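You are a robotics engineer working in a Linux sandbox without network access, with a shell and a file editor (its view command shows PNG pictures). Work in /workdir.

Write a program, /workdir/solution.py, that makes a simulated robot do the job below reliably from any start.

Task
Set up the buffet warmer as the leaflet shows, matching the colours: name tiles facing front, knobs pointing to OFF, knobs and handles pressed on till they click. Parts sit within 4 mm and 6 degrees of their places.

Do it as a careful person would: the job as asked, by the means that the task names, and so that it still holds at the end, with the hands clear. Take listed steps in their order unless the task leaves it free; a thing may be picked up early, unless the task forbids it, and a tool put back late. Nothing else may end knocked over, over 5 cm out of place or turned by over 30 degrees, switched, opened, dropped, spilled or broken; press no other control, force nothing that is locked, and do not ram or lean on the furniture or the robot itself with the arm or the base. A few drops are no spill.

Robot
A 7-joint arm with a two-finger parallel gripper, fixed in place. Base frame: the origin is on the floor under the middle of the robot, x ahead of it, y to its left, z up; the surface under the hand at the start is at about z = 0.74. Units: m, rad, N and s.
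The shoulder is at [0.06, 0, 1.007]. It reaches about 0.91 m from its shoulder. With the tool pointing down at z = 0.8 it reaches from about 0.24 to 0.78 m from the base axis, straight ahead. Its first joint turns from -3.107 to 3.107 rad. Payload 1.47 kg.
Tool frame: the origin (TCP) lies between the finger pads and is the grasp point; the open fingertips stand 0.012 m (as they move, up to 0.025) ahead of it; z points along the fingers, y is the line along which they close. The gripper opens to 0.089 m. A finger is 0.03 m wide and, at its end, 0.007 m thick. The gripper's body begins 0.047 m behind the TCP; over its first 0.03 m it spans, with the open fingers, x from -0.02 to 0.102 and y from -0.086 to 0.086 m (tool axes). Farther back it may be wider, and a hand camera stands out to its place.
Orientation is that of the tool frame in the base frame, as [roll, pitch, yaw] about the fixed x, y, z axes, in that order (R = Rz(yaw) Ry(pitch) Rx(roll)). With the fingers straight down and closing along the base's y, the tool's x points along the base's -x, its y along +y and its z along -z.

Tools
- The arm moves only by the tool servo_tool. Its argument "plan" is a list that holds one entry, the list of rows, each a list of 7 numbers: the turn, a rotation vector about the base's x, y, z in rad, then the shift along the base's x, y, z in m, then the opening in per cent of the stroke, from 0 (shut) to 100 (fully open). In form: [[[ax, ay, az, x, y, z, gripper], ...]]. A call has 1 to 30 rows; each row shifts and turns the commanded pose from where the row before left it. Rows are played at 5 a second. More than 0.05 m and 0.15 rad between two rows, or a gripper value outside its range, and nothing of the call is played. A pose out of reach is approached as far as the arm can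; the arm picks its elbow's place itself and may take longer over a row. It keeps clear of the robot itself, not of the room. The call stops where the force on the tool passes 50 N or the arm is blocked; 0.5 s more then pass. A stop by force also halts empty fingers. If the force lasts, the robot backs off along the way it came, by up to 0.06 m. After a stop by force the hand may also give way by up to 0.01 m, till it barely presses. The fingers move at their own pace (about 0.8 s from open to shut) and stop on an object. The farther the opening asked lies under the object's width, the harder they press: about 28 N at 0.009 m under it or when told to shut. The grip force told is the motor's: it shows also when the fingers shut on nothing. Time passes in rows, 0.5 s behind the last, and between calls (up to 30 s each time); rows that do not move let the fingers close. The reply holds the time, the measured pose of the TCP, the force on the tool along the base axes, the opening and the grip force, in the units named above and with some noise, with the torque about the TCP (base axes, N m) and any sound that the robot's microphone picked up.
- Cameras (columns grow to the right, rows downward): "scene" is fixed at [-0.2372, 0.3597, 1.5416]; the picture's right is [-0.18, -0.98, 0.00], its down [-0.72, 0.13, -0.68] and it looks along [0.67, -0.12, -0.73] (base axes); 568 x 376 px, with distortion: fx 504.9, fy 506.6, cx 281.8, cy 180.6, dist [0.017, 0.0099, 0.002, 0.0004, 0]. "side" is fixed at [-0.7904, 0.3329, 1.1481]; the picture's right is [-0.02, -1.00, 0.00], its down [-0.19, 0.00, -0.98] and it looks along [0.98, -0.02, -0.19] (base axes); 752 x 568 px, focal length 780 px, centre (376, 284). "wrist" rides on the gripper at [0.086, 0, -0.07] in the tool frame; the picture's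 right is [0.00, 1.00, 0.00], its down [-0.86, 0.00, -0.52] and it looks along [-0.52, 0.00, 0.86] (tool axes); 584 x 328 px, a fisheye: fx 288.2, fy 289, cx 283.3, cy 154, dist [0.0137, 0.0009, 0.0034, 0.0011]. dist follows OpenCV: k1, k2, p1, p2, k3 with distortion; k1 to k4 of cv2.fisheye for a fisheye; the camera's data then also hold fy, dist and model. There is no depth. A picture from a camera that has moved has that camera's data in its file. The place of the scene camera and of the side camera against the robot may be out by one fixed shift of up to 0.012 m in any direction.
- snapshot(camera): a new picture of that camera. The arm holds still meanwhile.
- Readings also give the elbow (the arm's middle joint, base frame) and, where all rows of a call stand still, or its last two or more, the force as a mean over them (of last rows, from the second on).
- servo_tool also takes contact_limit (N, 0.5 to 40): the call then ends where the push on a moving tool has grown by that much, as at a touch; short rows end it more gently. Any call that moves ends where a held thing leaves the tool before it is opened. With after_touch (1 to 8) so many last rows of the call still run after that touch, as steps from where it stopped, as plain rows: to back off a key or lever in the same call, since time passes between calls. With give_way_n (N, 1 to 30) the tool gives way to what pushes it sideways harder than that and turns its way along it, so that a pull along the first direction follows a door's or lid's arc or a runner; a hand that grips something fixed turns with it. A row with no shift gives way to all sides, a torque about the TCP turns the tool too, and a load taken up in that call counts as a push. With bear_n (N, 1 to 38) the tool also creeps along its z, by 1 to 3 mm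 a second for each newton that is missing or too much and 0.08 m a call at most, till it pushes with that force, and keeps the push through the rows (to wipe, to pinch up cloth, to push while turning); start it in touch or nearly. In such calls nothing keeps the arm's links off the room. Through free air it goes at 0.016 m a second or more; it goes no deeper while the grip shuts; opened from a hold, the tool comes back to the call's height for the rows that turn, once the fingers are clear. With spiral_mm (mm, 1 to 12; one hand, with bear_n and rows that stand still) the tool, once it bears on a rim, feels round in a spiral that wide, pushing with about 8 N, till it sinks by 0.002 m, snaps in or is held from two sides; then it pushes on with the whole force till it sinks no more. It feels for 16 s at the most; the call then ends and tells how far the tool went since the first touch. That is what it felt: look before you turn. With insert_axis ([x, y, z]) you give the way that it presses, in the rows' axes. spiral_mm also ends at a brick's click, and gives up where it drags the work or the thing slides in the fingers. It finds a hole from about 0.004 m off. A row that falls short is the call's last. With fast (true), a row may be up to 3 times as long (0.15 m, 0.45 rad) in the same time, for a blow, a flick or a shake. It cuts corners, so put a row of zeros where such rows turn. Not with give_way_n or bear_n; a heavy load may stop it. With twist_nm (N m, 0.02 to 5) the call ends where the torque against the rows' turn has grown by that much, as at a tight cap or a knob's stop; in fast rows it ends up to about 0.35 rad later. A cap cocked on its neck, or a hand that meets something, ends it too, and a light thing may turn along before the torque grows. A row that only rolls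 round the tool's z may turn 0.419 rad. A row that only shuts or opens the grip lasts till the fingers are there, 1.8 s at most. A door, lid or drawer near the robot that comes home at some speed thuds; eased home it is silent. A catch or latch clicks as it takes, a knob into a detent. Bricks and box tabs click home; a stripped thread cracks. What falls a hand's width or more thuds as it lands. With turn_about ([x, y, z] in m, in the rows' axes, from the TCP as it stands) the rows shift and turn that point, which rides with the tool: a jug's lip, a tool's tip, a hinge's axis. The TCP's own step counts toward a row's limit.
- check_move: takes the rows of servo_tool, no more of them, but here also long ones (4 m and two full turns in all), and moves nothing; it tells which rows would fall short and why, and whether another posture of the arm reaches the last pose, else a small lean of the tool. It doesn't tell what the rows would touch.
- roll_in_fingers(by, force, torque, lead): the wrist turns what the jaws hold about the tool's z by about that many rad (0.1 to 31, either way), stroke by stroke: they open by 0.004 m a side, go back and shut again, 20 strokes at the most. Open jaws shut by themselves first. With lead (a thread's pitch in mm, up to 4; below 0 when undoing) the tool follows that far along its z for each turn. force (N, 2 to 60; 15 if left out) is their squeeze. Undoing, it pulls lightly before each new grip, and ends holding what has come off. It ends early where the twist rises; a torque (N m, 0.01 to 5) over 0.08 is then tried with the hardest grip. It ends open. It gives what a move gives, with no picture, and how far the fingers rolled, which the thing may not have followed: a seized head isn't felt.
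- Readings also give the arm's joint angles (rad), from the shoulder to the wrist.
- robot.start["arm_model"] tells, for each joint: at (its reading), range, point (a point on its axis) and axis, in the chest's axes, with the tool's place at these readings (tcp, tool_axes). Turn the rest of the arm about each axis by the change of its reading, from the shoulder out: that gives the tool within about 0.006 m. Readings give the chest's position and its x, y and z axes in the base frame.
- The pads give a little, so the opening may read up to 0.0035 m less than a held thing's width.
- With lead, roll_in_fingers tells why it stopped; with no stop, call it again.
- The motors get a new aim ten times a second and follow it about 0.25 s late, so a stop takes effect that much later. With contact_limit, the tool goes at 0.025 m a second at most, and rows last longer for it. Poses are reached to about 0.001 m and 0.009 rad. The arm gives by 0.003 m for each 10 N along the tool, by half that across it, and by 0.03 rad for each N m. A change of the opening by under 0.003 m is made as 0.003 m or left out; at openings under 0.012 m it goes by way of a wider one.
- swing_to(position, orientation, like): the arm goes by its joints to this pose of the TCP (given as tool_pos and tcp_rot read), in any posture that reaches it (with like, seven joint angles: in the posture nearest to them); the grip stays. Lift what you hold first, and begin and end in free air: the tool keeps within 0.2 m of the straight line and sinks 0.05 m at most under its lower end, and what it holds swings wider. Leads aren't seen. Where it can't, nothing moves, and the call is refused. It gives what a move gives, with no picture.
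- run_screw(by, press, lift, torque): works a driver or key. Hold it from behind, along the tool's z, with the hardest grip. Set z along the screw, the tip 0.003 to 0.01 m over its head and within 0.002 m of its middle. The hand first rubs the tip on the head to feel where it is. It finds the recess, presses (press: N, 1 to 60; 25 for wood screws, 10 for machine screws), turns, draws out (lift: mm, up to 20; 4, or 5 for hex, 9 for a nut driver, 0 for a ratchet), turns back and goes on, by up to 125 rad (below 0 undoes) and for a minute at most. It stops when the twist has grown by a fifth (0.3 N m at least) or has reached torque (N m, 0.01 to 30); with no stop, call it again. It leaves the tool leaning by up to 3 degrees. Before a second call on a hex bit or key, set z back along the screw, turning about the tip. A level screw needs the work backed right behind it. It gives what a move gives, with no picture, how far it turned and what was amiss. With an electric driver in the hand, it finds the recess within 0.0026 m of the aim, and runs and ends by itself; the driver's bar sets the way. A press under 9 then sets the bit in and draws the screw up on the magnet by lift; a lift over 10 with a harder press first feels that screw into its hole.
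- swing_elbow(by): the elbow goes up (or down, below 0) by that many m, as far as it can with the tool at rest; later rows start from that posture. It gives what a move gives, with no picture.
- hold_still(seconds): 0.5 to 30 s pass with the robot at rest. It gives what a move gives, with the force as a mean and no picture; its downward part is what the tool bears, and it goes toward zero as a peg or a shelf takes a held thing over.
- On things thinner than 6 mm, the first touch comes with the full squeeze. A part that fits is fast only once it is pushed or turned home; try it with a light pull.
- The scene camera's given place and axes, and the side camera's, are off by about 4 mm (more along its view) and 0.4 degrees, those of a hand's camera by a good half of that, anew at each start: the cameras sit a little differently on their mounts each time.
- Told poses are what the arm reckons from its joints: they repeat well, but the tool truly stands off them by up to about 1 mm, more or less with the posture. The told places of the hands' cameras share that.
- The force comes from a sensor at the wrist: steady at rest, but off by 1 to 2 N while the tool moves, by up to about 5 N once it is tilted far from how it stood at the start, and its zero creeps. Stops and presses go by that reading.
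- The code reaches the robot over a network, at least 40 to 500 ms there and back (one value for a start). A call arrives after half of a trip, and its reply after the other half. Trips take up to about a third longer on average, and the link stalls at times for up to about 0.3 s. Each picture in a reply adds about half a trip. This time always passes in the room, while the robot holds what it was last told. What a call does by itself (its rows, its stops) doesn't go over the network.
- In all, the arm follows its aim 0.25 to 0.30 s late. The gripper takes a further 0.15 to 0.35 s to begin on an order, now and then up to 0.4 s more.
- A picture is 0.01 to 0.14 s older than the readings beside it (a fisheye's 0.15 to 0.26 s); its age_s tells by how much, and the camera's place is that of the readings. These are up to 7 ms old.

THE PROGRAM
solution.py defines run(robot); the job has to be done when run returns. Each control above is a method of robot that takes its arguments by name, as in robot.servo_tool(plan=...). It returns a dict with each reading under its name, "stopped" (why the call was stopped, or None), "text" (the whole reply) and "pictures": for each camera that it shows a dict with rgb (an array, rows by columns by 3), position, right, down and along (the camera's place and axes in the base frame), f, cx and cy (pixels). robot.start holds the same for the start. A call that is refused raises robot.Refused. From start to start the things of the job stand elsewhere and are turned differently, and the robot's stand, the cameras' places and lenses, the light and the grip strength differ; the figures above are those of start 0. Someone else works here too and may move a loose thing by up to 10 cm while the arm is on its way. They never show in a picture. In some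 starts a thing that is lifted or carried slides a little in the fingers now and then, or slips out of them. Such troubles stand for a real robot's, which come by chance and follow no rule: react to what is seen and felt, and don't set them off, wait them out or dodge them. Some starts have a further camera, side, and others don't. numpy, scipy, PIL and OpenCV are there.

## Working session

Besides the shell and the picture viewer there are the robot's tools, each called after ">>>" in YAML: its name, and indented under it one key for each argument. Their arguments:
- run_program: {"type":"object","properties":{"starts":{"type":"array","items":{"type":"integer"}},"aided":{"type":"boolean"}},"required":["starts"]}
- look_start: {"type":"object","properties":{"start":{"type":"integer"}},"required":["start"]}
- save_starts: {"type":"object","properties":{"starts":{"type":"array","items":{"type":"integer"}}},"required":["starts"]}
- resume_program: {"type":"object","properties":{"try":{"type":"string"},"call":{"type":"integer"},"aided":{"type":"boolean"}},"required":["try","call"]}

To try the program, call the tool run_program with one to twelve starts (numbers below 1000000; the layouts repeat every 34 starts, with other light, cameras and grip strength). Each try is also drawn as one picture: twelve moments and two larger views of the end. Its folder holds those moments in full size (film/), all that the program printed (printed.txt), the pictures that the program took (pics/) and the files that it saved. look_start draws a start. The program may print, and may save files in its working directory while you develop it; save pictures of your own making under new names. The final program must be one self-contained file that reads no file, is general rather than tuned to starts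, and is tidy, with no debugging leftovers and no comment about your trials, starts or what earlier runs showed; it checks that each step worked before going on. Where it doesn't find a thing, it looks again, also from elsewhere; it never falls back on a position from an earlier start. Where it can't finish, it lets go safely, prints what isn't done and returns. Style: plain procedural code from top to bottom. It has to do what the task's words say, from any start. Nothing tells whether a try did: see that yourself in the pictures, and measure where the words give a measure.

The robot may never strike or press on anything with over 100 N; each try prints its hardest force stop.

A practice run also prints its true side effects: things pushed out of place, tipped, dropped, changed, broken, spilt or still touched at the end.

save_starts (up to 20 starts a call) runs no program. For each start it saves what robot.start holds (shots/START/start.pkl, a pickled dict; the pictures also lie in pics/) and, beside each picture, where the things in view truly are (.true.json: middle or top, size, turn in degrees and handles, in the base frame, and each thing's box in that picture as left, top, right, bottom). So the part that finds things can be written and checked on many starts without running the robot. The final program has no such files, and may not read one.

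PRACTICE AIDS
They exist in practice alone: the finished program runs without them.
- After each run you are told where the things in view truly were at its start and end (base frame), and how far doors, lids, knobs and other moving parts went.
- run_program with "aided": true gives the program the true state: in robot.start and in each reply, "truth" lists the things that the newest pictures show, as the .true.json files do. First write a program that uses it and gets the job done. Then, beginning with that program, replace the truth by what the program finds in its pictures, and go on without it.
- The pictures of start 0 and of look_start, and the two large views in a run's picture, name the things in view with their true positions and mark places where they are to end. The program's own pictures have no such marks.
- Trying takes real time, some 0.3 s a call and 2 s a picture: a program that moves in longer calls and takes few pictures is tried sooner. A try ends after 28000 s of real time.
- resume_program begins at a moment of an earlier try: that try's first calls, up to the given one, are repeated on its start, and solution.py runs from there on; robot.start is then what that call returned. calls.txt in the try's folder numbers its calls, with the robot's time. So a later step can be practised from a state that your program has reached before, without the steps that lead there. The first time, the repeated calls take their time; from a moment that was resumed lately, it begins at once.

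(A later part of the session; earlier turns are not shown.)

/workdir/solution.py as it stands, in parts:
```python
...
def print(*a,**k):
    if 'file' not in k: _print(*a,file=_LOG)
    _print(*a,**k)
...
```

```bash
cd /workdir && ls && wc -l src/*.py solution.py && cat dev/x.py && python -c "import ast;ast.parse(open('solution.py').read());print('ok')"
```

```text
dev
mk
pics
runs
shots
solution.py
src
start0
view
   148 src/a_head.py
   311 src/b_arm.py
   112 src/c_cam.py
   231 src/d_fit.py
   215 src/e_search.py
   170 src/f_survey.py
   186 src/g_plan.py
   433 src/h_work.py
  2017 solution.py
  3823 total

# dev: let go of the held part after a given length of way
_DROP=SimpleNamespace(left=None,rng=None,want=lambda part:None)
_take2=take
def take(plan,view):
    _DROP.left=None; _DROP.next=_DROP.want(plan.part); return _take2(plan,view)
def _let():
    _DROP.left=None; p=S.held; log('    DROP',p.kind,p.colour,'at',rel(S.tool@S.in_hand))
    S.opening=100*min((S.grip.width+.007)/STROKE,1)
def _shut():
    _play2([np.zeros(6)]*4); S.opening=0; return dict(_play2([np.zeros(6)]*6),stopped='the held thing left the tool')
_play2=play
def play(rows,**o):
    if S.held is not None and getattr(_DROP,'next',None) is not None: _DROP.left,_DROP.next=_DROP.next,None
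    if S.held is None or _DROP.left is None: return _play2(rows,**o)
    d=np.cumsum(np.linalg.norm(np.array(rows)[:,3:],axis=1))
    if d[-1]<_DROP.left: _DROP.left-=d[-1]; return _play2(rows,**o)
    k=int(np.argmax(d>=_DROP.left)); op=100*min((S.grip.width+.007)/STROKE,1); k0=max(k-2,0)
    note(S.robot.servo_tool(plan=[[[float(x) for x in r]+[0. if i<k0 else op] for i,r in enumerate(rows[:k+1])]])); _let(); return _shut()
_swing2=swing
def swing(q):
    if S.held is None or _DROP.left is None: return _swing2(q)
    Q=np.linspace(S.joints,q,21); d=np.r_[0,np.cumsum(np.linalg.norm(np.diff(forward(Q)[0][:,:3,3],axis=0),axis=1))]
    if d[-1]<_DROP.left: _DROP.left-=d[-1]; return _swing2(q)
    _swing2(Q[np.argmax(d>=_DROP.left)]); _let(); arrived(_shut())
_td2=touch_down
def touch_down(tool):
    _DROP.left=None; _td2(tool)

_R=np.random.default_rng(); _KINDS=list(_R.choice(['handle','knob','crock','lid','tile'],2,replace=False,p=[.17,.3,.23,.15,.15])); _STEP=SimpleNamespace(n=0)
class _Enough(Exception): pass
def _want(part):
    if part.kind not in _KINDS or part.fallen or S.reply['time_s']>1500: return None
    return _R.uniform(.1,.35)
_DROP.want=_want
_let2=_let
def _let():
    if S.held.kind in _KINDS: _KINDS.remove(S.held.kind)
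    _let2()
_co=carry_over
def carry_over(targets):
    p=S.held
    if p.kind in('knob','tile') and p.kind in _KINDS and not p.fallen and _DROP.left is not None:
        _DROP.left=None; room,hand=obstacles(),hand_and_load(); c=S.frame@pose((_R.uniform(-.2,.2),-.19,0))
        for _ in range(40):
            axis=spin(_R.uniform(0,7))[:3,0]; T=pose(turn=axis*_R.uniform(.7,1.1))@S.tool; T[:3,3]=c[:3,3]+_R.uniform(.09,.16)*UP
            q,cost=postures([T])
            if cost[0]<3 and clearance(q[0],room,hand)>.025:
                try: travel(T,q[0])
                except NoWay: continue
                _let(); arrived(_shut())
    return _co(targets)
_se2=search
def search(lost):
    _STEP.n+=1
    if _STEP.n>3: raise _Enough()
    return _se2(lost)
_ds=do_step
def do_step(kind,colour,place):
    if S.reply['time_s']>2100: raise Failed('dev time is up')
    _STEP.n=0
    try: _ds(kind,colour,place)
    except (Failed,_Enough) as e:
        print('GAVE UP',kind,colour,e); let_go(); raise Failed('dev gave up')
ok
```

>>> run_program:
  starts: [26,61,64,31,32,33,58,59,62,63,36,108]
  aided: true

```text
start 26: the program ran to its end; ended at 1738 s after 815 calls; force stops 0; side effects: none; picture: runs/032_start26/film.png
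truly, at the start (base frame, m): buffet warmer middle [0.599, 0.469, 0.783], turned -42.0 degrees; yellow crock middle [0.266, 0.621, 0.778], turned -126.0 degrees; crock lid middle [0.658, 0.066, 0.763], turned 45.0 degrees; yellow name tile middle [0.381, 0.326, 0.774], turned -38.0 degrees; yellow buffet spoon middle [0.537, 0.173, 0.816], turned -48.0 degrees; red crock middle [0.376, 0.705, 0.778], turned 134.0 degrees; crock lid middle [0.847, -0.007, 0.763], turned -152.0 degrees; red name tile middle [0.263, 0.419, 0.774], turned -38.0 degrees; red buffet spoon middle [0.497, 0.217, 0.816], turned -48.0 degrees; green crock middle [0.182, 0.519, 0.778], turned 121.0 degrees; crock lid middle [0.77, 0.121, 0.763], turned 47.0 degrees; green name tile middle [0.322, 0.373, 0.774], turned -38.0 degrees; green buffet spoon middle [0.457, 0.262, 0.816], turned -48.0 degrees; white heat knob middle [0.312, 0.519, 0.75], turned -39.0 degrees; white heat knob middle [0.374, 0.47, 0.75], turned -114.0 degrees; white heat knob middle [0.429, 0.378, 0.75], turned 42.0 degrees
truly, at the end (base frame, m): buffet warmer middle [0.599, 0.469, 0.783], turned -42.0 degrees; yellow crock middle [0.521, 0.568, 0.803], turned -103.0 degrees; crock lid middle [0.615, 0.485, 0.859], turned 93.0 degrees; yellow name tile middle [0.438, 0.515, 0.794], turned -41.0 degrees; yellow buffet spoon middle [0.537, 0.173, 0.816], turned -48.0 degrees; red crock middle [0.615, 0.487, 0.803], turned 92.0 degrees; crock lid middle [0.708, 0.402, 0.859], turned -119.0 degrees; red name tile middle [0.531, 0.433, 0.794], turned -42.0 degrees; red buffet spoon middle [0.497, 0.217, 0.816], turned -48.0 degrees; green crock middle [0.709, 0.402, 0.803], turned 79.0 degrees; crock lid middle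 [0.521, 0.568, 0.859], turned 80.0 degrees; green name tile middle [0.294, 0.327, 0.743], turned -40.0 degrees; green buffet spoon middle [0.457, 0.262, 0.816], turned -48.0 degrees; white heat knob middle [0.48, 0.478, 0.782], turned -40.0 degrees; white heat knob middle [0.574, 0.395, 0.782], turned -41.0 degrees; white heat knob middle [0.667, 0.312, 0.782], turned -41.0 degrees
the yellow crock: it is not in the fingers
the yellow tile: the fingers did not get hold of it
the yellow tile: it is not in the fingers
the green tile: it is not where it was
the green tile: the fingers did not get hold of it
the green tile: it is not where it was
GAVE UP tile green 
stopped: dev gave up
not done: the green tile, the yellow spoon, the red spoon, the green spoon

start 61: the program ran to its end; ended at 1365 s after 743 calls; force stops 0; side effects: none; picture: runs/032_start61/film.png
truly, at the start (base frame, m): buffet warmer middle [0.445, 0.391, 0.783], turned -47.0 degrees; yellow crock middle [0.175, 0.537, 0.778], turned 129.0 degrees; crock lid middle [0.535, -0.034, 0.763], turned 133.0 degrees; yellow name tile middle [0.291, 0.185, 0.774], turned -44.0 degrees; yellow buffet spoon middle [0.412, 0.045, 0.816], turned -46.0 degrees; red crock middle [0.27, 0.641, 0.778], turned 79.0 degrees; crock lid middle [0.713, -0.096, 0.763], turned -62.0 degrees; red name tile middle [0.184, 0.29, 0.774], turned -44.0 degrees; red buffet spoon middle [0.37, 0.088, 0.816], turned -46.0 degrees; green crock middle [0.11, 0.411, 0.778], turned 65.0 degrees; crock lid middle [0.646, 0.025, 0.763], turned 48.0 degrees; green name tile middle [0.237, 0.238, 0.774], turned -44.0 degrees; green buffet spoon middle [0.329, 0.131, 0.816], turned -46.0 degrees; white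 heat knob middle [0.21, 0.374, 0.75], turned -19.0 degrees; white heat knob middle [0.264, 0.347, 0.75], turned -88.0 degrees; white heat knob middle [0.309, 0.283, 0.75], turned -10.0 degrees
truly, at the end (base frame, m): buffet warmer middle [0.45, 0.388, 0.783], turned -48.0 degrees; yellow crock middle [0.257, 0.365, 0.785], turned -139.0 degrees; crock lid middle [0.535, -0.034, 0.763], turned 133.0 degrees; yellow name tile middle [0.287, 0.18, 0.774], turned -35.0 degrees; yellow buffet spoon middle [0.412, 0.045, 0.816], turned -46.0 degrees; red crock middle [0.384, 0.492, 0.833], turned 63.0 degrees; crock lid middle [0.713, -0.096, 0.763], turned -62.0 degrees; red name tile middle [0.161, 0.262, 0.774], turned -35.0 degrees; red buffet spoon middle [0.37, 0.088, 0.816], turned -46.0 degrees; green crock middle [0.11, 0.411, 0.778], turned 65.0 degrees; crock lid middle [0.646, 0.025, 0.763], turned 48.0 degrees; green name tile middle [0.223, 0.219, 0.774], turned -35.0 degrees; green buffet spoon middle [0.329, 0.131, 0.816], turned -46.0 degrees; white heat knob middle [0.501, 0.225, 0.782], turned -48.0 degrees; white heat knob middle [0.417, 0.317, 0.782], turned -47.0 degrees; white heat knob middle [0.332, 0.409, 0.782], turned -47.0 degrees
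the yellow crock: it is not in the fingers
the yellow crock: it does not go into its seat
the yellow crock: it is not in its place
the yellow crock: the yellow crock was not found
the yellow crock: the yellow crock was not found
GAVE UP crock yellow 
stopped: dev gave up
not done: the yellow crock, the red crock, the green crock, a lid, a lid, a lid, the yellow tile, the red tile, the green tile, the yellow spoon, the red spoon, the green spoon

start 64: the program ran to its end; ended at 1426 s after 684 calls; force stops 0; side effects: none; picture: runs/032_start64/film.png
truly, at the start (base frame, m): buffet warmer middle [0.673, 0.334, 0.783], turned -42.0 degrees; yellow crock middle [0.386, 0.489, 0.778], turned 48.0 degrees; crock lid middle [0.673, -0.054, 0.763], turned -42.0 degrees; yellow name tile middle [0.436, 0.154, 0.774], turned -47.0 degrees; yellow buffet spoon middle [0.627, 0.037, 0.816], turned -45.0 degrees; red crock middle [0.477, 0.589, 0.778], turned -17.0 degrees; crock lid middle [0.916, -0.136, 0.763], turned -157.0 degrees; red name tile middle [0.333, 0.264, 0.774], turned -47.0 degrees; red buffet spoon middle [0.585, 0.08, 0.816], turned -45.0 degrees; green crock middle [0.275, 0.409, 0.778], turned 54.0 degrees; crock lid middle [0.809, -0.011, 0.763], turned 42.0 degrees; green name tile middle [0.385, 0.209, 0.774], turned -47.0 degrees; green buffet spoon middle [0.543, 0.122, 0.816], turned -45.0 degrees; white heat knob middle [0.386, 0.361, 0.75], turned -19.0 degrees; white heat knob middle [0.417, 0.285, 0.75], turned 81.0 degrees; white heat knob middle [0.492, 0.27, 0.75], turned 47.0 degrees
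truly, at the end (base frame, m): buffet warmer middle [0.673, 0.334, 0.783], turned -42.0 degrees; yellow crock middle [0.596, 0.437, 0.803], turned 36.0 degrees; crock lid middle [0.596, 0.436, 0.859], turned -13.0 degrees; yellow name tile middle [0.511, 0.383, 0.794], turned -42.0 degrees; yellow buffet spoon middle [0.645, 0.491, 0.844], turned -42.0 degrees; red crock middle [0.688, 0.351, 0.803], turned -44.0 degrees; crock lid middle [0.782, 0.269, 0.859], turned -153.0 degrees; red name tile middle [0.604, 0.299, 0.794], turned -42.0 degrees; red buffet spoon middle [0.738, 0.407, 0.844], turned -42.0 degrees; green crock middle [0.782, 0.268, 0.803], turned 12.0 degrees; crock lid middle [0.688, 0.352, 0.859], turned 75.0 degrees; green name tile middle [0.698, 0.216, 0.794], turned -42.0 degrees; green buffet spoon middle [0.831, 0.323, 0.844], turned -41.0 degrees; white heat knob middle [0.554, 0.344, 0.782], turned -42.0 degrees; white heat knob middle [0.647, 0.261, 0.782], turned -43.0 degrees; white heat knob middle [0.74, 0.177, 0.782], turned -43.0 degrees
a knob: it is not in the fingers
a lid: it is not in the fingers
the warmer is set up

start 31: the program ran to its end; ended at 2835 s after 1496 calls; force stops 0; side effects: none; picture: runs/032_start31/film.png
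truly, at the start (base frame, m): buffet warmer middle [0.559, 0.393, 0.783], turned -45.0 degrees; yellow crock middle [0.321, 0.569, 0.778], turned 48.0 degrees; crock lid middle [0.644, -0.006, 0.763], turned 51.0 degrees; yellow name tile middle [0.405, 0.232, 0.774], turned -35.0 degrees; yellow buffet spoon middle [0.541, 0.08, 0.816], turned -45.0 degrees; red crock middle [0.401, 0.681, 0.778], turned 80.0 degrees; crock lid middle [0.833, -0.096, 0.763], turned 119.0 degrees; red name tile middle [0.282, 0.318, 0.774], turned -35.0 degrees; red buffet spoon middle [0.498, 0.123, 0.816], turned -45.0 degrees; green crock middle [0.199, 0.432, 0.778], turned 48.0 degrees; crock lid middle [0.758, 0.068, 0.763], turned 46.0 degrees; green name tile middle [0.343, 0.275, 0.774], turned -35.0 degrees; green buffet spoon middle [0.456, 0.166, 0.816], turned -45.0 degrees; white heat knob middle [0.32, 0.418, 0.75], turned -139.0 degrees; white heat knob middle [0.368, 0.365, 0.75], turned -93.0 degrees; white heat knob middle [0.419, 0.336, 0.75], turned 26.0 degrees
truly, at the end (base frame, m): buffet warmer middle [0.559, 0.393, 0.783], turned -45.0 degrees; yellow crock middle [0.488, 0.498, 0.803], turned 101.0 degrees; crock lid middle [0.488, 0.499, 0.859], turned 96.0 degrees; yellow name tile middle [0.402, 0.45, 0.794], turned -45.0 degrees; yellow buffet spoon middle [0.486, 0.61, 0.743], turned 54.0 degrees; red crock middle [0.576, 0.409, 0.803], turned 51.0 degrees; crock lid middle [0.664, 0.321, 0.859], turned 148.0 degrees; red name tile middle [0.489, 0.36, 0.794], turned -46.0 degrees; red buffet spoon middle [0.498, 0.123, 0.816], turned -45.0 degrees; green crock middle [0.664, 0.319, 0.803], turned -13.0 degrees; crock lid middle [0.576,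 0.41, 0.859], turned 91.0 degrees; green name tile middle [0.577, 0.273, 0.794], turned -46.0 degrees; green buffet spoon middle [0.456, 0.166, 0.816], turned -45.0 degrees; white heat knob middle [0.529, 0.321, 0.782], turned -46.0 degrees; white heat knob middle [0.441, 0.41, 0.782], turned -46.0 degrees; white heat knob middle [0.617, 0.232, 0.782], turned -45.0 degrees
a knob: it is not in the fingers
a knob: its pointer does not show
a knob: its pointer does not show
the yellow crock: it is not in the fingers
the yellow spoon: it does not sit right
the yellow spoon: it does not go into its seat
the yellow spoon: it does not go into its seat
the yellow spoon: no grip reaches both it and its place
the yellow spoon: no grip reaches both it and its place
the yellow spoon: no grip reaches both it and its place
the yellow spoon: no grip reaches both it and its place
GAVE UP spoon yellow the yellow spoon cannot be put in its place
stopped: dev gave up
not done: the yellow spoon, the red spoon, the green spoon

start 32: the program ran to its end; ended at 528 s after 175 calls; force stops 0; side effects: none; picture: runs/032_start32/film.png
truly, at the start (base frame, m): buffet warmer middle [0.546, 0.356, 0.783], turned -44.0 degrees; yellow crock middle [0.253, 0.541, 0.778], turned 27.0 degrees; crock lid middle [0.583, -0.003, 0.763], turned 45.0 degrees; yellow name tile middle [0.347, 0.21, 0.774], turned -49.0 degrees; yellow buffet spoon middle [0.485, 0.071, 0.816], turned -52.0 degrees; red crock middle [0.366, 0.648, 0.778], turned -141.0 degrees; crock lid middle [0.693, -0.139, 0.763], turned 140.0 degrees; red name tile middle [0.248, 0.323, 0.774], turned -49.0 degrees; red buffet spoon middle [0.449, 0.118, 0.816], turned -52.0 degrees; green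 crock middle [0.148, 0.431, 0.778], turned 95.0 degrees; crock lid middle [0.719, 0.029, 0.763], turned 46.0 degrees; green name tile middle [0.298, 0.267, 0.774], turned -49.0 degrees; green buffet spoon middle [0.412, 0.166, 0.816], turned -52.0 degrees; white heat knob middle [0.295, 0.386, 0.75], turned -26.0 degrees; white heat knob middle [0.328, 0.34, 0.75], turned -117.0 degrees; white heat knob middle [0.376, 0.291, 0.75], turned 8.0 degrees
truly, at the end (base frame, m): buffet warmer middle [0.546, 0.356, 0.783], turned -44.0 degrees; yellow crock middle [0.253, 0.541, 0.778], turned 27.0 degrees; crock lid middle [0.583, -0.003, 0.763], turned 45.0 degrees; yellow name tile middle [0.347, 0.21, 0.774], turned -49.0 degrees; yellow buffet spoon middle [0.485, 0.071, 0.816], turned -52.0 degrees; red crock middle [0.366, 0.648, 0.778], turned -141.0 degrees; crock lid middle [0.693, -0.139, 0.763], turned 140.0 degrees; red name tile middle [0.248, 0.323, 0.774], turned -49.0 degrees; red buffet spoon middle [0.449, 0.118, 0.816], turned -52.0 degrees; green crock middle [0.148, 0.431, 0.778], turned 95.0 degrees; crock lid middle [0.719, 0.029, 0.763], turned 46.0 degrees; green name tile middle [0.298, 0.267, 0.774], turned -49.0 degrees; green buffet spoon middle [0.412, 0.166, 0.816], turned -52.0 degrees; white heat knob middle [0.295, 0.386, 0.75], turned -26.0 degrees; white heat knob middle [0.328, 0.34, 0.75], turned -117.0 degrees; white heat knob middle [0.376, 0.291, 0.75], turned 8.0 degrees
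a handle: it is not in the fingers
a handle: it is not where it was
a handle: it is not where it was
a handle: a handle was not found
GAVE UP handle None 
stopped: dev gave up
not done: a handle, a handle, a knob, a knob, a knob, the yellow crock, the red crock, the green crock, a lid, a lid, a lid, the yellow tile, the red tile, the green tile, the yellow spoon, the red spoon, the green spoon

start 33: the program ran to its end; ended at 1438 s after 707 calls; force stops 0; side effects: none; picture: runs/032_start33/film.png
truly, at the start (base frame, m): buffet warmer middle [0.623, 0.285, 0.783], turned -41.0 degrees; yellow crock middle [0.333, 0.482, 0.778], turned -140.0 degrees; crock lid middle [0.72, -0.039, 0.763], turned 54.0 degrees; yellow name tile middle [0.408, 0.111, 0.774], turned -45.0 degrees; yellow buffet spoon middle [0.567, -0.038, 0.816], turned -55.0 degrees; red crock middle [0.458, 0.552, 0.778], turned 50.0 degrees; crock lid middle [0.751, -0.203, 0.763], turned 18.0 degrees; red name tile middle [0.302, 0.217, 0.774], turned -45.0 degrees; red buffet spoon middle [0.533, 0.011, 0.816], turned -55.0 degrees; green crock middle [0.26, 0.345, 0.778], turned 36.0 degrees; crock lid middle [0.87, -0.116, 0.763], turned -137.0 degrees; green name tile middle [0.355, 0.164, 0.774], turned -45.0 degrees; green buffet spoon middle [0.499, 0.06, 0.816], turned -55.0 degrees; white heat knob middle [0.344, 0.298, 0.75], turned -14.0 degrees; white heat knob middle [0.415, 0.261, 0.75], turned -49.0 degrees; white heat knob middle [0.455, 0.227, 0.75], turned 33.0 degrees
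truly, at the end (base frame, m): buffet warmer middle [0.623, 0.285, 0.783], turned -41.0 degrees; yellow crock middle [0.545, 0.384, 0.803], turned -156.0 degrees; crock lid middle [0.545, 0.385, 0.859], turned 88.0 degrees; yellow name tile middle [0.461, 0.331, 0.794], turned -42.0 degrees; yellow buffet spoon middle [0.594, 0.44, 0.844], turned -42.0 degrees; red crock middle [0.639, 0.3, 0.803], turned 9.0 degrees; crock lid middle [0.638, 0.301, 0.859], turned 67.0 degrees; red name tile middle [0.554, 0.249, 0.794], turned -41.0 degrees; red buffet spoon middle [0.687, 0.357, 0.844], turned -41.0 degrees; green crock middle [0.731, 0.219, 0.803], turned -6.0 degrees; crock lid middle [0.732, 0.218, 0.859], turned -103.0 degrees; green name tile middle [0.649, 0.166, 0.794], turned -41.0 degrees; green buffet spoon middle [0.781, 0.274, 0.844], turned -41.0 degrees; white heat knob middle [0.691, 0.128, 0.782], turned -43.0 degrees; white heat knob middle [0.597, 0.211, 0.782], turned -40.0 degrees; white heat knob middle [0.504, 0.293, 0.782], turned -40.0 degrees
a handle: it is not in the fingers
the yellow crock: it is not in the fingers
the warmer is set up

start 58: the program ran to its end; ended at 1595 s after 749 calls; force stops 0; side effects: none; picture: runs/032_start58/film.png
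truly, at the start (base frame, m): buffet warmer middle [0.569, 0.364, 0.783], turned -45.0 degrees; yellow crock middle [0.271, 0.507, 0.778], turned -85.0 degrees; crock lid middle [0.588, 0.001, 0.763], turned 45.0 degrees; yellow name tile middle [0.345, 0.206, 0.774], turned -44.0 degrees; yellow buffet spoon middle [0.496, 0.037, 0.816], turned -65.0 degrees; red crock middle [0.389, 0.616, 0.778], turned -20.0 degrees; crock lid middle [0.751, -0.137, 0.763], turned 140.0 degrees; red name tile middle [0.236, 0.309, 0.774], turned -44.0 degrees; red buffet spoon middle [0.471, 0.092, 0.816], turned -65.0 degrees; green crock middle [0.133, 0.423, 0.778], turned -2.0 degrees; crock lid middle [0.714, 0.035, 0.763], turned 45.0 degrees; green name tile middle [0.291, 0.258, 0.774], turned -44.0 degrees; green buffet spoon middle [0.446, 0.146, 0.816], turned -65.0 degrees; white heat knob middle [0.339, 0.396, 0.75], turned -11.0 degrees; white heat knob middle [0.376, 0.357, 0.75], turned 48.0 degrees; white heat knob middle [0.327, 0.322, 0.75], turned 4.0 degrees
truly, at the end (base frame, m): buffet warmer middle [0.57, 0.365, 0.783], turned -45.0 degrees; yellow crock middle [0.497, 0.471, 0.803], turned 161.0 degrees; crock lid middle [0.498, 0.47, 0.859], turned 89.0 degrees; yellow name tile middle [0.411, 0.422, 0.794], turned -45.0 degrees; yellow buffet spoon middle [0.55, 0.521, 0.844], turned -46.0 degrees; red crock middle [0.587, 0.381, 0.803], turned -49.0 degrees; crock lid middle [0.674, 0.292, 0.859], turned -176.0 degrees; red name tile middle [0.499, 0.334, 0.794], turned -45.0 degrees; red buffet spoon middle [0.639, 0.432, 0.844], turned -45.0 degrees; green crock middle [0.673, 0.291, 0.803], turned -57.0 degrees; crock lid middle [0.586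, 0.381, 0.859], turned 75.0 degrees; green name tile middle [0.588, 0.244, 0.794], turned -45.0 degrees; green buffet spoon middle [0.727, 0.344, 0.844], turned -44.0 degrees; white heat knob middle [0.539, 0.292, 0.782], turned -47.0 degrees; white heat knob middle [0.627, 0.204, 0.782], turned -45.0 degrees; white heat knob middle [0.451, 0.381, 0.782], turned -44.0 degrees
a knob: it is not in the fingers
the yellow crock: it is not in the fingers
the green crock: it is not where it was
the red tile: it has moved
the green tile: the fingers did not get hold of it
the warmer is set up

start 59: the program ran to its end; ended at 566 s after 197 calls; force stops 0; side effects: none; picture: runs/032_start59/film.png
truly, at the start (base frame, m): buffet warmer middle [0.559, 0.283, 0.783], turned -47.0 degrees; yellow crock middle [0.258, 0.499, 0.778], turned 107.0 degrees; crock lid middle [0.579, -0.087, 0.763], turned 42.0 degrees; yellow name tile middle [0.361, 0.126, 0.774], turned -40.0 degrees; yellow buffet spoon middle [0.508, 0.004, 0.816], turned -42.0 degrees; red crock middle [0.353, 0.613, 0.778], turned 108.0 degrees; crock lid middle [0.785, -0.172, 0.763], turned 64.0 degrees; red name tile middle [0.245, 0.222, 0.774], turned -40.0 degrees; red buffet spoon middle [0.463, 0.045, 0.816], turned -42.0 degrees; green crock middle [0.166, 0.379, 0.778], turned -10.0 degrees; crock lid middle [0.705, -0.027, 0.763], turned 49.0 degrees; green name tile middle [0.303, 0.174, 0.774], turned -40.0 degrees; green buffet spoon middle [0.419, 0.085, 0.816], turned -42.0 degrees; white heat knob middle [0.294, 0.342, 0.75], turned -46.0 degrees; white heat knob middle [0.316, 0.277, 0.75], turned -130.0 degrees; white heat knob middle [0.391, 0.244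, 0.75], turned 37.0 degrees
truly, at the end (base frame, m): buffet warmer middle [0.559, 0.283, 0.783], turned -47.0 degrees; yellow crock middle [0.258, 0.499, 0.778], turned 107.0 degrees; crock lid middle [0.579, -0.087, 0.763], turned 42.0 degrees; yellow name tile middle [0.361, 0.126, 0.774], turned -40.0 degrees; yellow buffet spoon middle [0.508, 0.004, 0.816], turned -42.0 degrees; red crock middle [0.353, 0.613, 0.778], turned 108.0 degrees; crock lid middle [0.785, -0.172, 0.763], turned 64.0 degrees; red name tile middle [0.245, 0.222, 0.774], turned -40.0 degrees; red buffet spoon middle [0.463, 0.045, 0.816], turned -42.0 degrees; green crock middle [0.166, 0.379, 0.778], turned -10.0 degrees; crock lid middle [0.705, -0.027, 0.763], turned 49.0 degrees; green name tile middle [0.303, 0.174, 0.774], turned -40.0 degrees; green buffet spoon middle [0.419, 0.085, 0.816], turned -42.0 degrees; white heat knob middle [0.294, 0.342, 0.75], turned -46.0 degrees; white heat knob middle [0.316, 0.277, 0.75], turned -130.0 degrees; white heat knob middle [0.391, 0.244, 0.75], turned 37.0 degrees
a handle: it is not in the fingers
a handle: a handle was not found
a handle: a handle was not found
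a handle: a handle was not found
GAVE UP handle None 
stopped: dev gave up
not done: a handle, a handle, a knob, a knob, a knob, the yellow crock, the red crock, the green crock, a lid, a lid, a lid, the yellow tile, the red tile, the green tile, the yellow spoon, the red spoon, the green spoon

start 62: the program ran to its end; ended at 3207 s after 1866 calls; force stops 0; side effects: none; picture: runs/032_start62/film.png
truly, at the start (base frame, m): buffet warmer middle [0.553, 0.334, 0.783], turned -43.0 degrees; yellow crock middle [0.278, 0.52, 0.778], turned -122.0 degrees; crock lid middle [0.596, -0.012, 0.763], turned 47.0 degrees; yellow name tile middle [0.35, 0.205, 0.774], turned -38.0 degrees; yellow buffet spoon middle [0.521, 0.062, 0.816], turned -48.0 degrees; red crock middle [0.389, 0.591, 0.778], turned 131.0 degrees; crock lid middle [0.764, -0.106, 0.763], turned 26.0 degrees; red name tile middle [0.231, 0.297, 0.774], turned -38.0 degrees; red buffet spoon middle [0.481, 0.106, 0.816], turned -48.0 degrees; green crock middle [0.169, 0.422, 0.778], turned -150.0 degrees; crock lid middle [0.714, 0.035, 0.763], turned 45.0 degrees; green name tile middle [0.29, 0.251, 0.774], turned -38.0 degrees; green buffet spoon middle [0.441, 0.151, 0.816], turned -48.0 degrees; white heat knob middle [0.292, 0.383, 0.75], turned -12.0 degrees; white heat knob middle [0.334, 0.346, 0.75], turned 55.0 degrees; white heat knob middle [0.393, 0.282, 0.75], turned 42.0 degrees
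truly, at the end (base frame, m): buffet warmer middle [0.553, 0.334, 0.783], turned -43.0 degrees; yellow crock middle [0.476, 0.432, 0.803], turned -86.0 degrees; crock lid middle [0.475, 0.431, 0.859], turned 95.0 degrees; yellow name tile middle [0.392, 0.385, 0.794], turned -43.0 degrees; yellow buffet spoon middle [0.503, 0.596, 0.743], turned 35.0 degrees; red crock middle [0.568, 0.349, 0.803], turned 102.0 degrees; crock lid middle [0.661, 0.263, 0.859], turned 58.0 degrees; red name tile middle [0.484, 0.3, 0.794], turned -43.0 degrees; red buffet spoon middle [0.481, 0.106, 0.816], turned -48.0 degrees; green crock middle [0.66, 0.263, 0.803], turned 151.0 degrees; crock lid middle [0.569, 0.35, 0.859], turned 74.0 degrees; green name tile middle [0.575, 0.215, 0.794], turned -44.0 degrees; green buffet spoon middle [0.441, 0.151, 0.816], turned -48.0 degrees; white heat knob middle [0.526, 0.261, 0.782], turned -43.0 degrees; white heat knob middle [0.617, 0.175, 0.782], turned -43.0 degrees; white heat knob middle [0.434, 0.346, 0.782], turned -44.0 degrees
a handle: it is not in the fingers
the yellow crock: it is not in the fingers
a lid: the fingers did not get hold of it
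the yellow spoon: it does not sit right
the yellow spoon: it does not go into its seat
the yellow spoon: it does not go into its seat
the yellow spoon: it does not go into its seat
the yellow spoon: it is not in its place
the yellow spoon: no grip reaches both it and its place
the yellow spoon: the yellow spoon was not found
GAVE UP spoon yellow the yellow spoon cannot be put in its place
stopped: dev gave up
not done: the yellow spoon, the red spoon, the green spoon

start 63: the program ran to its end; ended at 712 s after 301 calls; force stops 0; side effects: bw crock yellow broken; picture: runs/032_start63/film.png
truly, at the start (base frame, m): buffet warmer middle [0.58, 0.286, 0.783], turned -45.0 degrees; yellow crock middle [0.3, 0.423, 0.778], turned 35.0 degrees; crock lid middle [0.647, -0.151, 0.763], turned 55.0 degrees; yellow name tile middle [0.361, 0.108, 0.774], turned -54.0 degrees; yellow buffet spoon middle [0.556, -0.028, 0.816], turned -45.0 degrees; red crock middle [0.39, 0.544, 0.778], turned 119.0 degrees; crock lid middle [0.742, -0.264, 0.763], turned 50.0 degrees; red name tile middle [0.274, 0.23, 0.774], turned -54.0 degrees; red buffet spoon middle [0.513, 0.014, 0.816], turned -45.0 degrees; green crock middle [0.188, 0.342, 0.778], turned 109.0 degrees; crock lid middle [0.776, -0.097, 0.763], turned 46.0 degrees; green name tile middle [0.317, 0.169, 0.774], turned -54.0 degrees; green buffet spoon middle [0.471, 0.057, 0.816], turned -45.0 degrees; white heat knob middle [0.339, 0.321, 0.75], turned -38.0 degrees; white heat knob middle [0.372, 0.227, 0.75], turned -106.0 degrees; white heat knob middle [0.454, 0.21, 0.75], turned 15.0 degrees
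truly, at the end (base frame, m): buffet warmer middle [0.58, 0.286, 0.783], turned -45.0 degrees; yellow crock middle [-4.088, 7.361, -59.992], turned 108.0 degrees; crock lid middle [0.647, -0.151, 0.763], turned 55.0 degrees; yellow name tile middle [0.361, 0.108, 0.774], turned -54.0 degrees; yellow buffet spoon middle [0.556, -0.028, 0.816], turned -45.0 degrees; red crock middle [0.39, 0.544, 0.778], turned 119.0 degrees; crock lid middle [0.742, -0.264, 0.763], turned 50.0 degrees; red name tile middle [0.274, 0.23, 0.774], turned -54.0 degrees; red buffet spoon middle [0.513, 0.014, 0.816], turned -45.0 degrees; green crock middle [0.188, 0.342, 0.778], turned 109.0 degrees; crock lid middle [0.776, -0.097, 0.763], turned 46.0 degrees; green name tile middle [0.317, 0.169, 0.774], turned -54.0 degrees; green buffet spoon middle [0.471, 0.057, 0.816], turned -45.0 degrees; white heat knob middle [0.639, 0.125, 0.782], turned -46.0 degrees; white heat knob middle [0.462, 0.301, 0.782], turned -44.0 degrees; white heat knob middle [0.551, 0.213, 0.782], turned -45.0 degrees
the yellow crock: it is not in the fingers
the yellow crock: the yellow crock was not found
the yellow crock: the yellow crock was not found
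the yellow crock: there is no place to look from
GAVE UP crock yellow 
stopped: dev gave up
not done: the yellow crock, the red crock, the green crock, a lid, a lid, a lid, the yellow tile, the red tile, the green tile, the yellow spoon, the red spoon, the green spoon

start 36: the program ran to its end; ended at 838 s after 310 calls; force stops 0; side effects: none; picture: runs/032_start36/film.png
truly, at the start (base frame, m): buffet warmer middle [0.521, 0.324, 0.783], turned 136.0 degrees; yellow crock middle [0.218, 0.491, 0.778], turned 47.0 degrees; crock lid middle [0.546, -0.039, 0.763], turned 41.0 degrees; yellow name tile middle [0.321, 0.169, 0.774], turned -48.0 degrees; yellow buffet spoon middle [0.483, 0.024, 0.816], turned -42.0 degrees; red crock middle [0.334, 0.6, 0.778], turned 3.0 degrees; crock lid middle [0.745, -0.124, 0.763], turned 49.0 degrees; red name tile middle [0.219, 0.279, 0.774], turned -48.0 degrees; red buffet spoon middle [0.439, 0.064, 0.816], turned -42.0 degrees; green crock middle [0.142, 0.371, 0.778], turned -37.0 degrees; crock lid middle [0.679, 0.0, 0.763], turned 45.0 degrees; green name tile middle [0.27, 0.224, 0.774], turned -48.0 degrees; green buffet spoon middle [0.394, 0.104, 0.816], turned -42.0 degrees; white heat knob middle [0.269, 0.348, 0.75], turned -3.0 degrees; white heat knob middle [0.299, 0.288, 0.75], turned -112.0 degrees; white heat knob middle [0.371, 0.246, 0.75], turned -66.0 degrees
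truly, at the end (base frame, m): buffet warmer middle [0.521, 0.324, 0.783], turned 136.0 degrees; yellow crock middle [0.218, 0.491, 0.778], turned 47.0 degrees; crock lid middle [0.546, -0.039, 0.763], turned 41.0 degrees; yellow name tile middle [0.321, 0.169, 0.774], turned -48.0 degrees; yellow buffet spoon middle [0.483, 0.024, 0.816], turned -42.0 degrees; red crock middle [0.334, 0.6, 0.778], turned 3.0 degrees; crock lid middle [0.745, -0.124, 0.763], turned 49.0 degrees; red name tile middle [0.219, 0.279, 0.774], turned -48.0 degrees; red buffet spoon middle [0.439, 0.064, 0.816], turned -42.0 degrees; green crock middle [0.142, 0.371, 0.778], turned -37.0 degrees; crock lid middle [0.679, 0.0, 0.763], turned 45.0 degrees; green name tile middle [0.27, 0.224, 0.774], turned -48.0 degrees; green buffet spoon middle [0.394, 0.104, 0.816], turned -42.0 degrees; white heat knob middle [0.64, 0.31, 0.782], turned 134.0 degrees; white heat knob middle [0.342, 0.331, 0.75], turned -109.0 degrees; white heat knob middle [0.215, 0.343, 0.755], turned 120.0 degrees
a knob: the fingers did not get hold of it
a knob: it is not in the fingers
a knob: no grip reaches both it and its place
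a knob: no grip reaches both it and its place
a knob: no grip reaches both it and its place
a knob: no grip reaches both it and its place
GAVE UP knob None 
stopped: dev gave up
not done: a knob, a knob, the yellow crock, the red crock, the green crock, a lid, a lid, a lid, the yellow tile, the red tile, the green tile, the yellow spoon, the red spoon, the green spoon

start 108: the program ran to its end; ended at 1312 s after 778 calls; force stops 0; side effects: none; picture: runs/032_start108/film.png
truly, at the start (base frame, m): buffet warmer middle [0.704, 0.275, 0.783], turned -44.0 degrees; yellow crock middle [0.428, 0.454, 0.778], turned -166.0 degrees; crock lid middle [0.753, -0.055, 0.763], turned 43.0 degrees; yellow name tile middle [0.457, 0.142, 0.774], turned -48.0 degrees; yellow buffet spoon middle [0.631, -0.026, 0.816], turned -44.0 degrees; red crock middle [0.542, 0.552, 0.778], turned -114.0 degrees; crock lid middle [0.813, -0.187, 0.763], turned -106.0 degrees; red name tile middle [0.356, 0.253, 0.774], turned -48.0 degrees; red buffet spoon middle [0.588, 0.016, 0.816], turned -44.0 degrees; green crock middle [0.299, 0.355, 0.778], turned 149.0 degrees; crock lid middle [0.91, -0.097, 0.763], turned -137.0 degrees; green name tile middle [0.407, 0.198, 0.774], turned -48.0 degrees; green buffet spoon middle [0.545, 0.057, 0.816], turned -44.0 degrees; white heat knob middle [0.425, 0.31, 0.75], turned -7.0 degrees; white heat knob middle [0.466, 0.255, 0.75], turned -106.0 degrees; white heat knob middle [0.523, 0.208, 0.75], turned 14.0 degrees
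truly, at the end (base frame, m): buffet warmer middle [0.704, 0.275, 0.783], turned -44.0 degrees; yellow crock middle [0.428, 0.454, 0.778], turned -166.0 degrees; crock lid middle [0.753, -0.055, 0.763], turned 43.0 degrees; yellow name tile middle [0.457, 0.142, 0.774], turned -48.0 degrees; yellow buffet spoon middle [0.631, -0.026, 0.816], turned -44.0 degrees; red crock middle [0.542, 0.552, 0.778], turned -114.0 degrees; crock lid middle [0.813, -0.187, 0.763], turned -106.0 degrees; red name tile middle [0.356, 0.253, 0.774], turned -48.0 degrees; red buffet spoon middle [0.588, 0.016, 0.816], turned -44.0 degrees; green crock middle [0.299, 0.355, 0.778], turned 149.0 degrees; crock lid middle [0.91, -0.097, 0.763], turned -137.0 degrees; green name tile middle [0.407, 0.198, 0.774], turned -48.0 degrees; green buffet spoon middle [0.545, 0.057, 0.816], turned -44.0 degrees; white heat knob middle [0.426, 0.31, 0.75], turned -7.0 degrees; white heat knob middle [0.598, 0.299, 0.787], turned 144.0 degrees; white heat knob middle [0.523, 0.208, 0.75], turned 14.0 degrees
a knob: it is not in the fingers
a knob: it does not go into its seat
a knob: it does not click
a knob: it does not click
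a knob: it is not where it was
a knob: it does not go into its seat
a knob: it does not go into its seat
GAVE UP knob None a knob cannot be put in its place
stopped: dev gave up
not done: a knob, a knob, a knob, the yellow crock, the red crock, the green crock, a lid, a lid, a lid, the yellow tile, the red tile, the green tile, the yellow spoon, the red spoon, the green spoon
```

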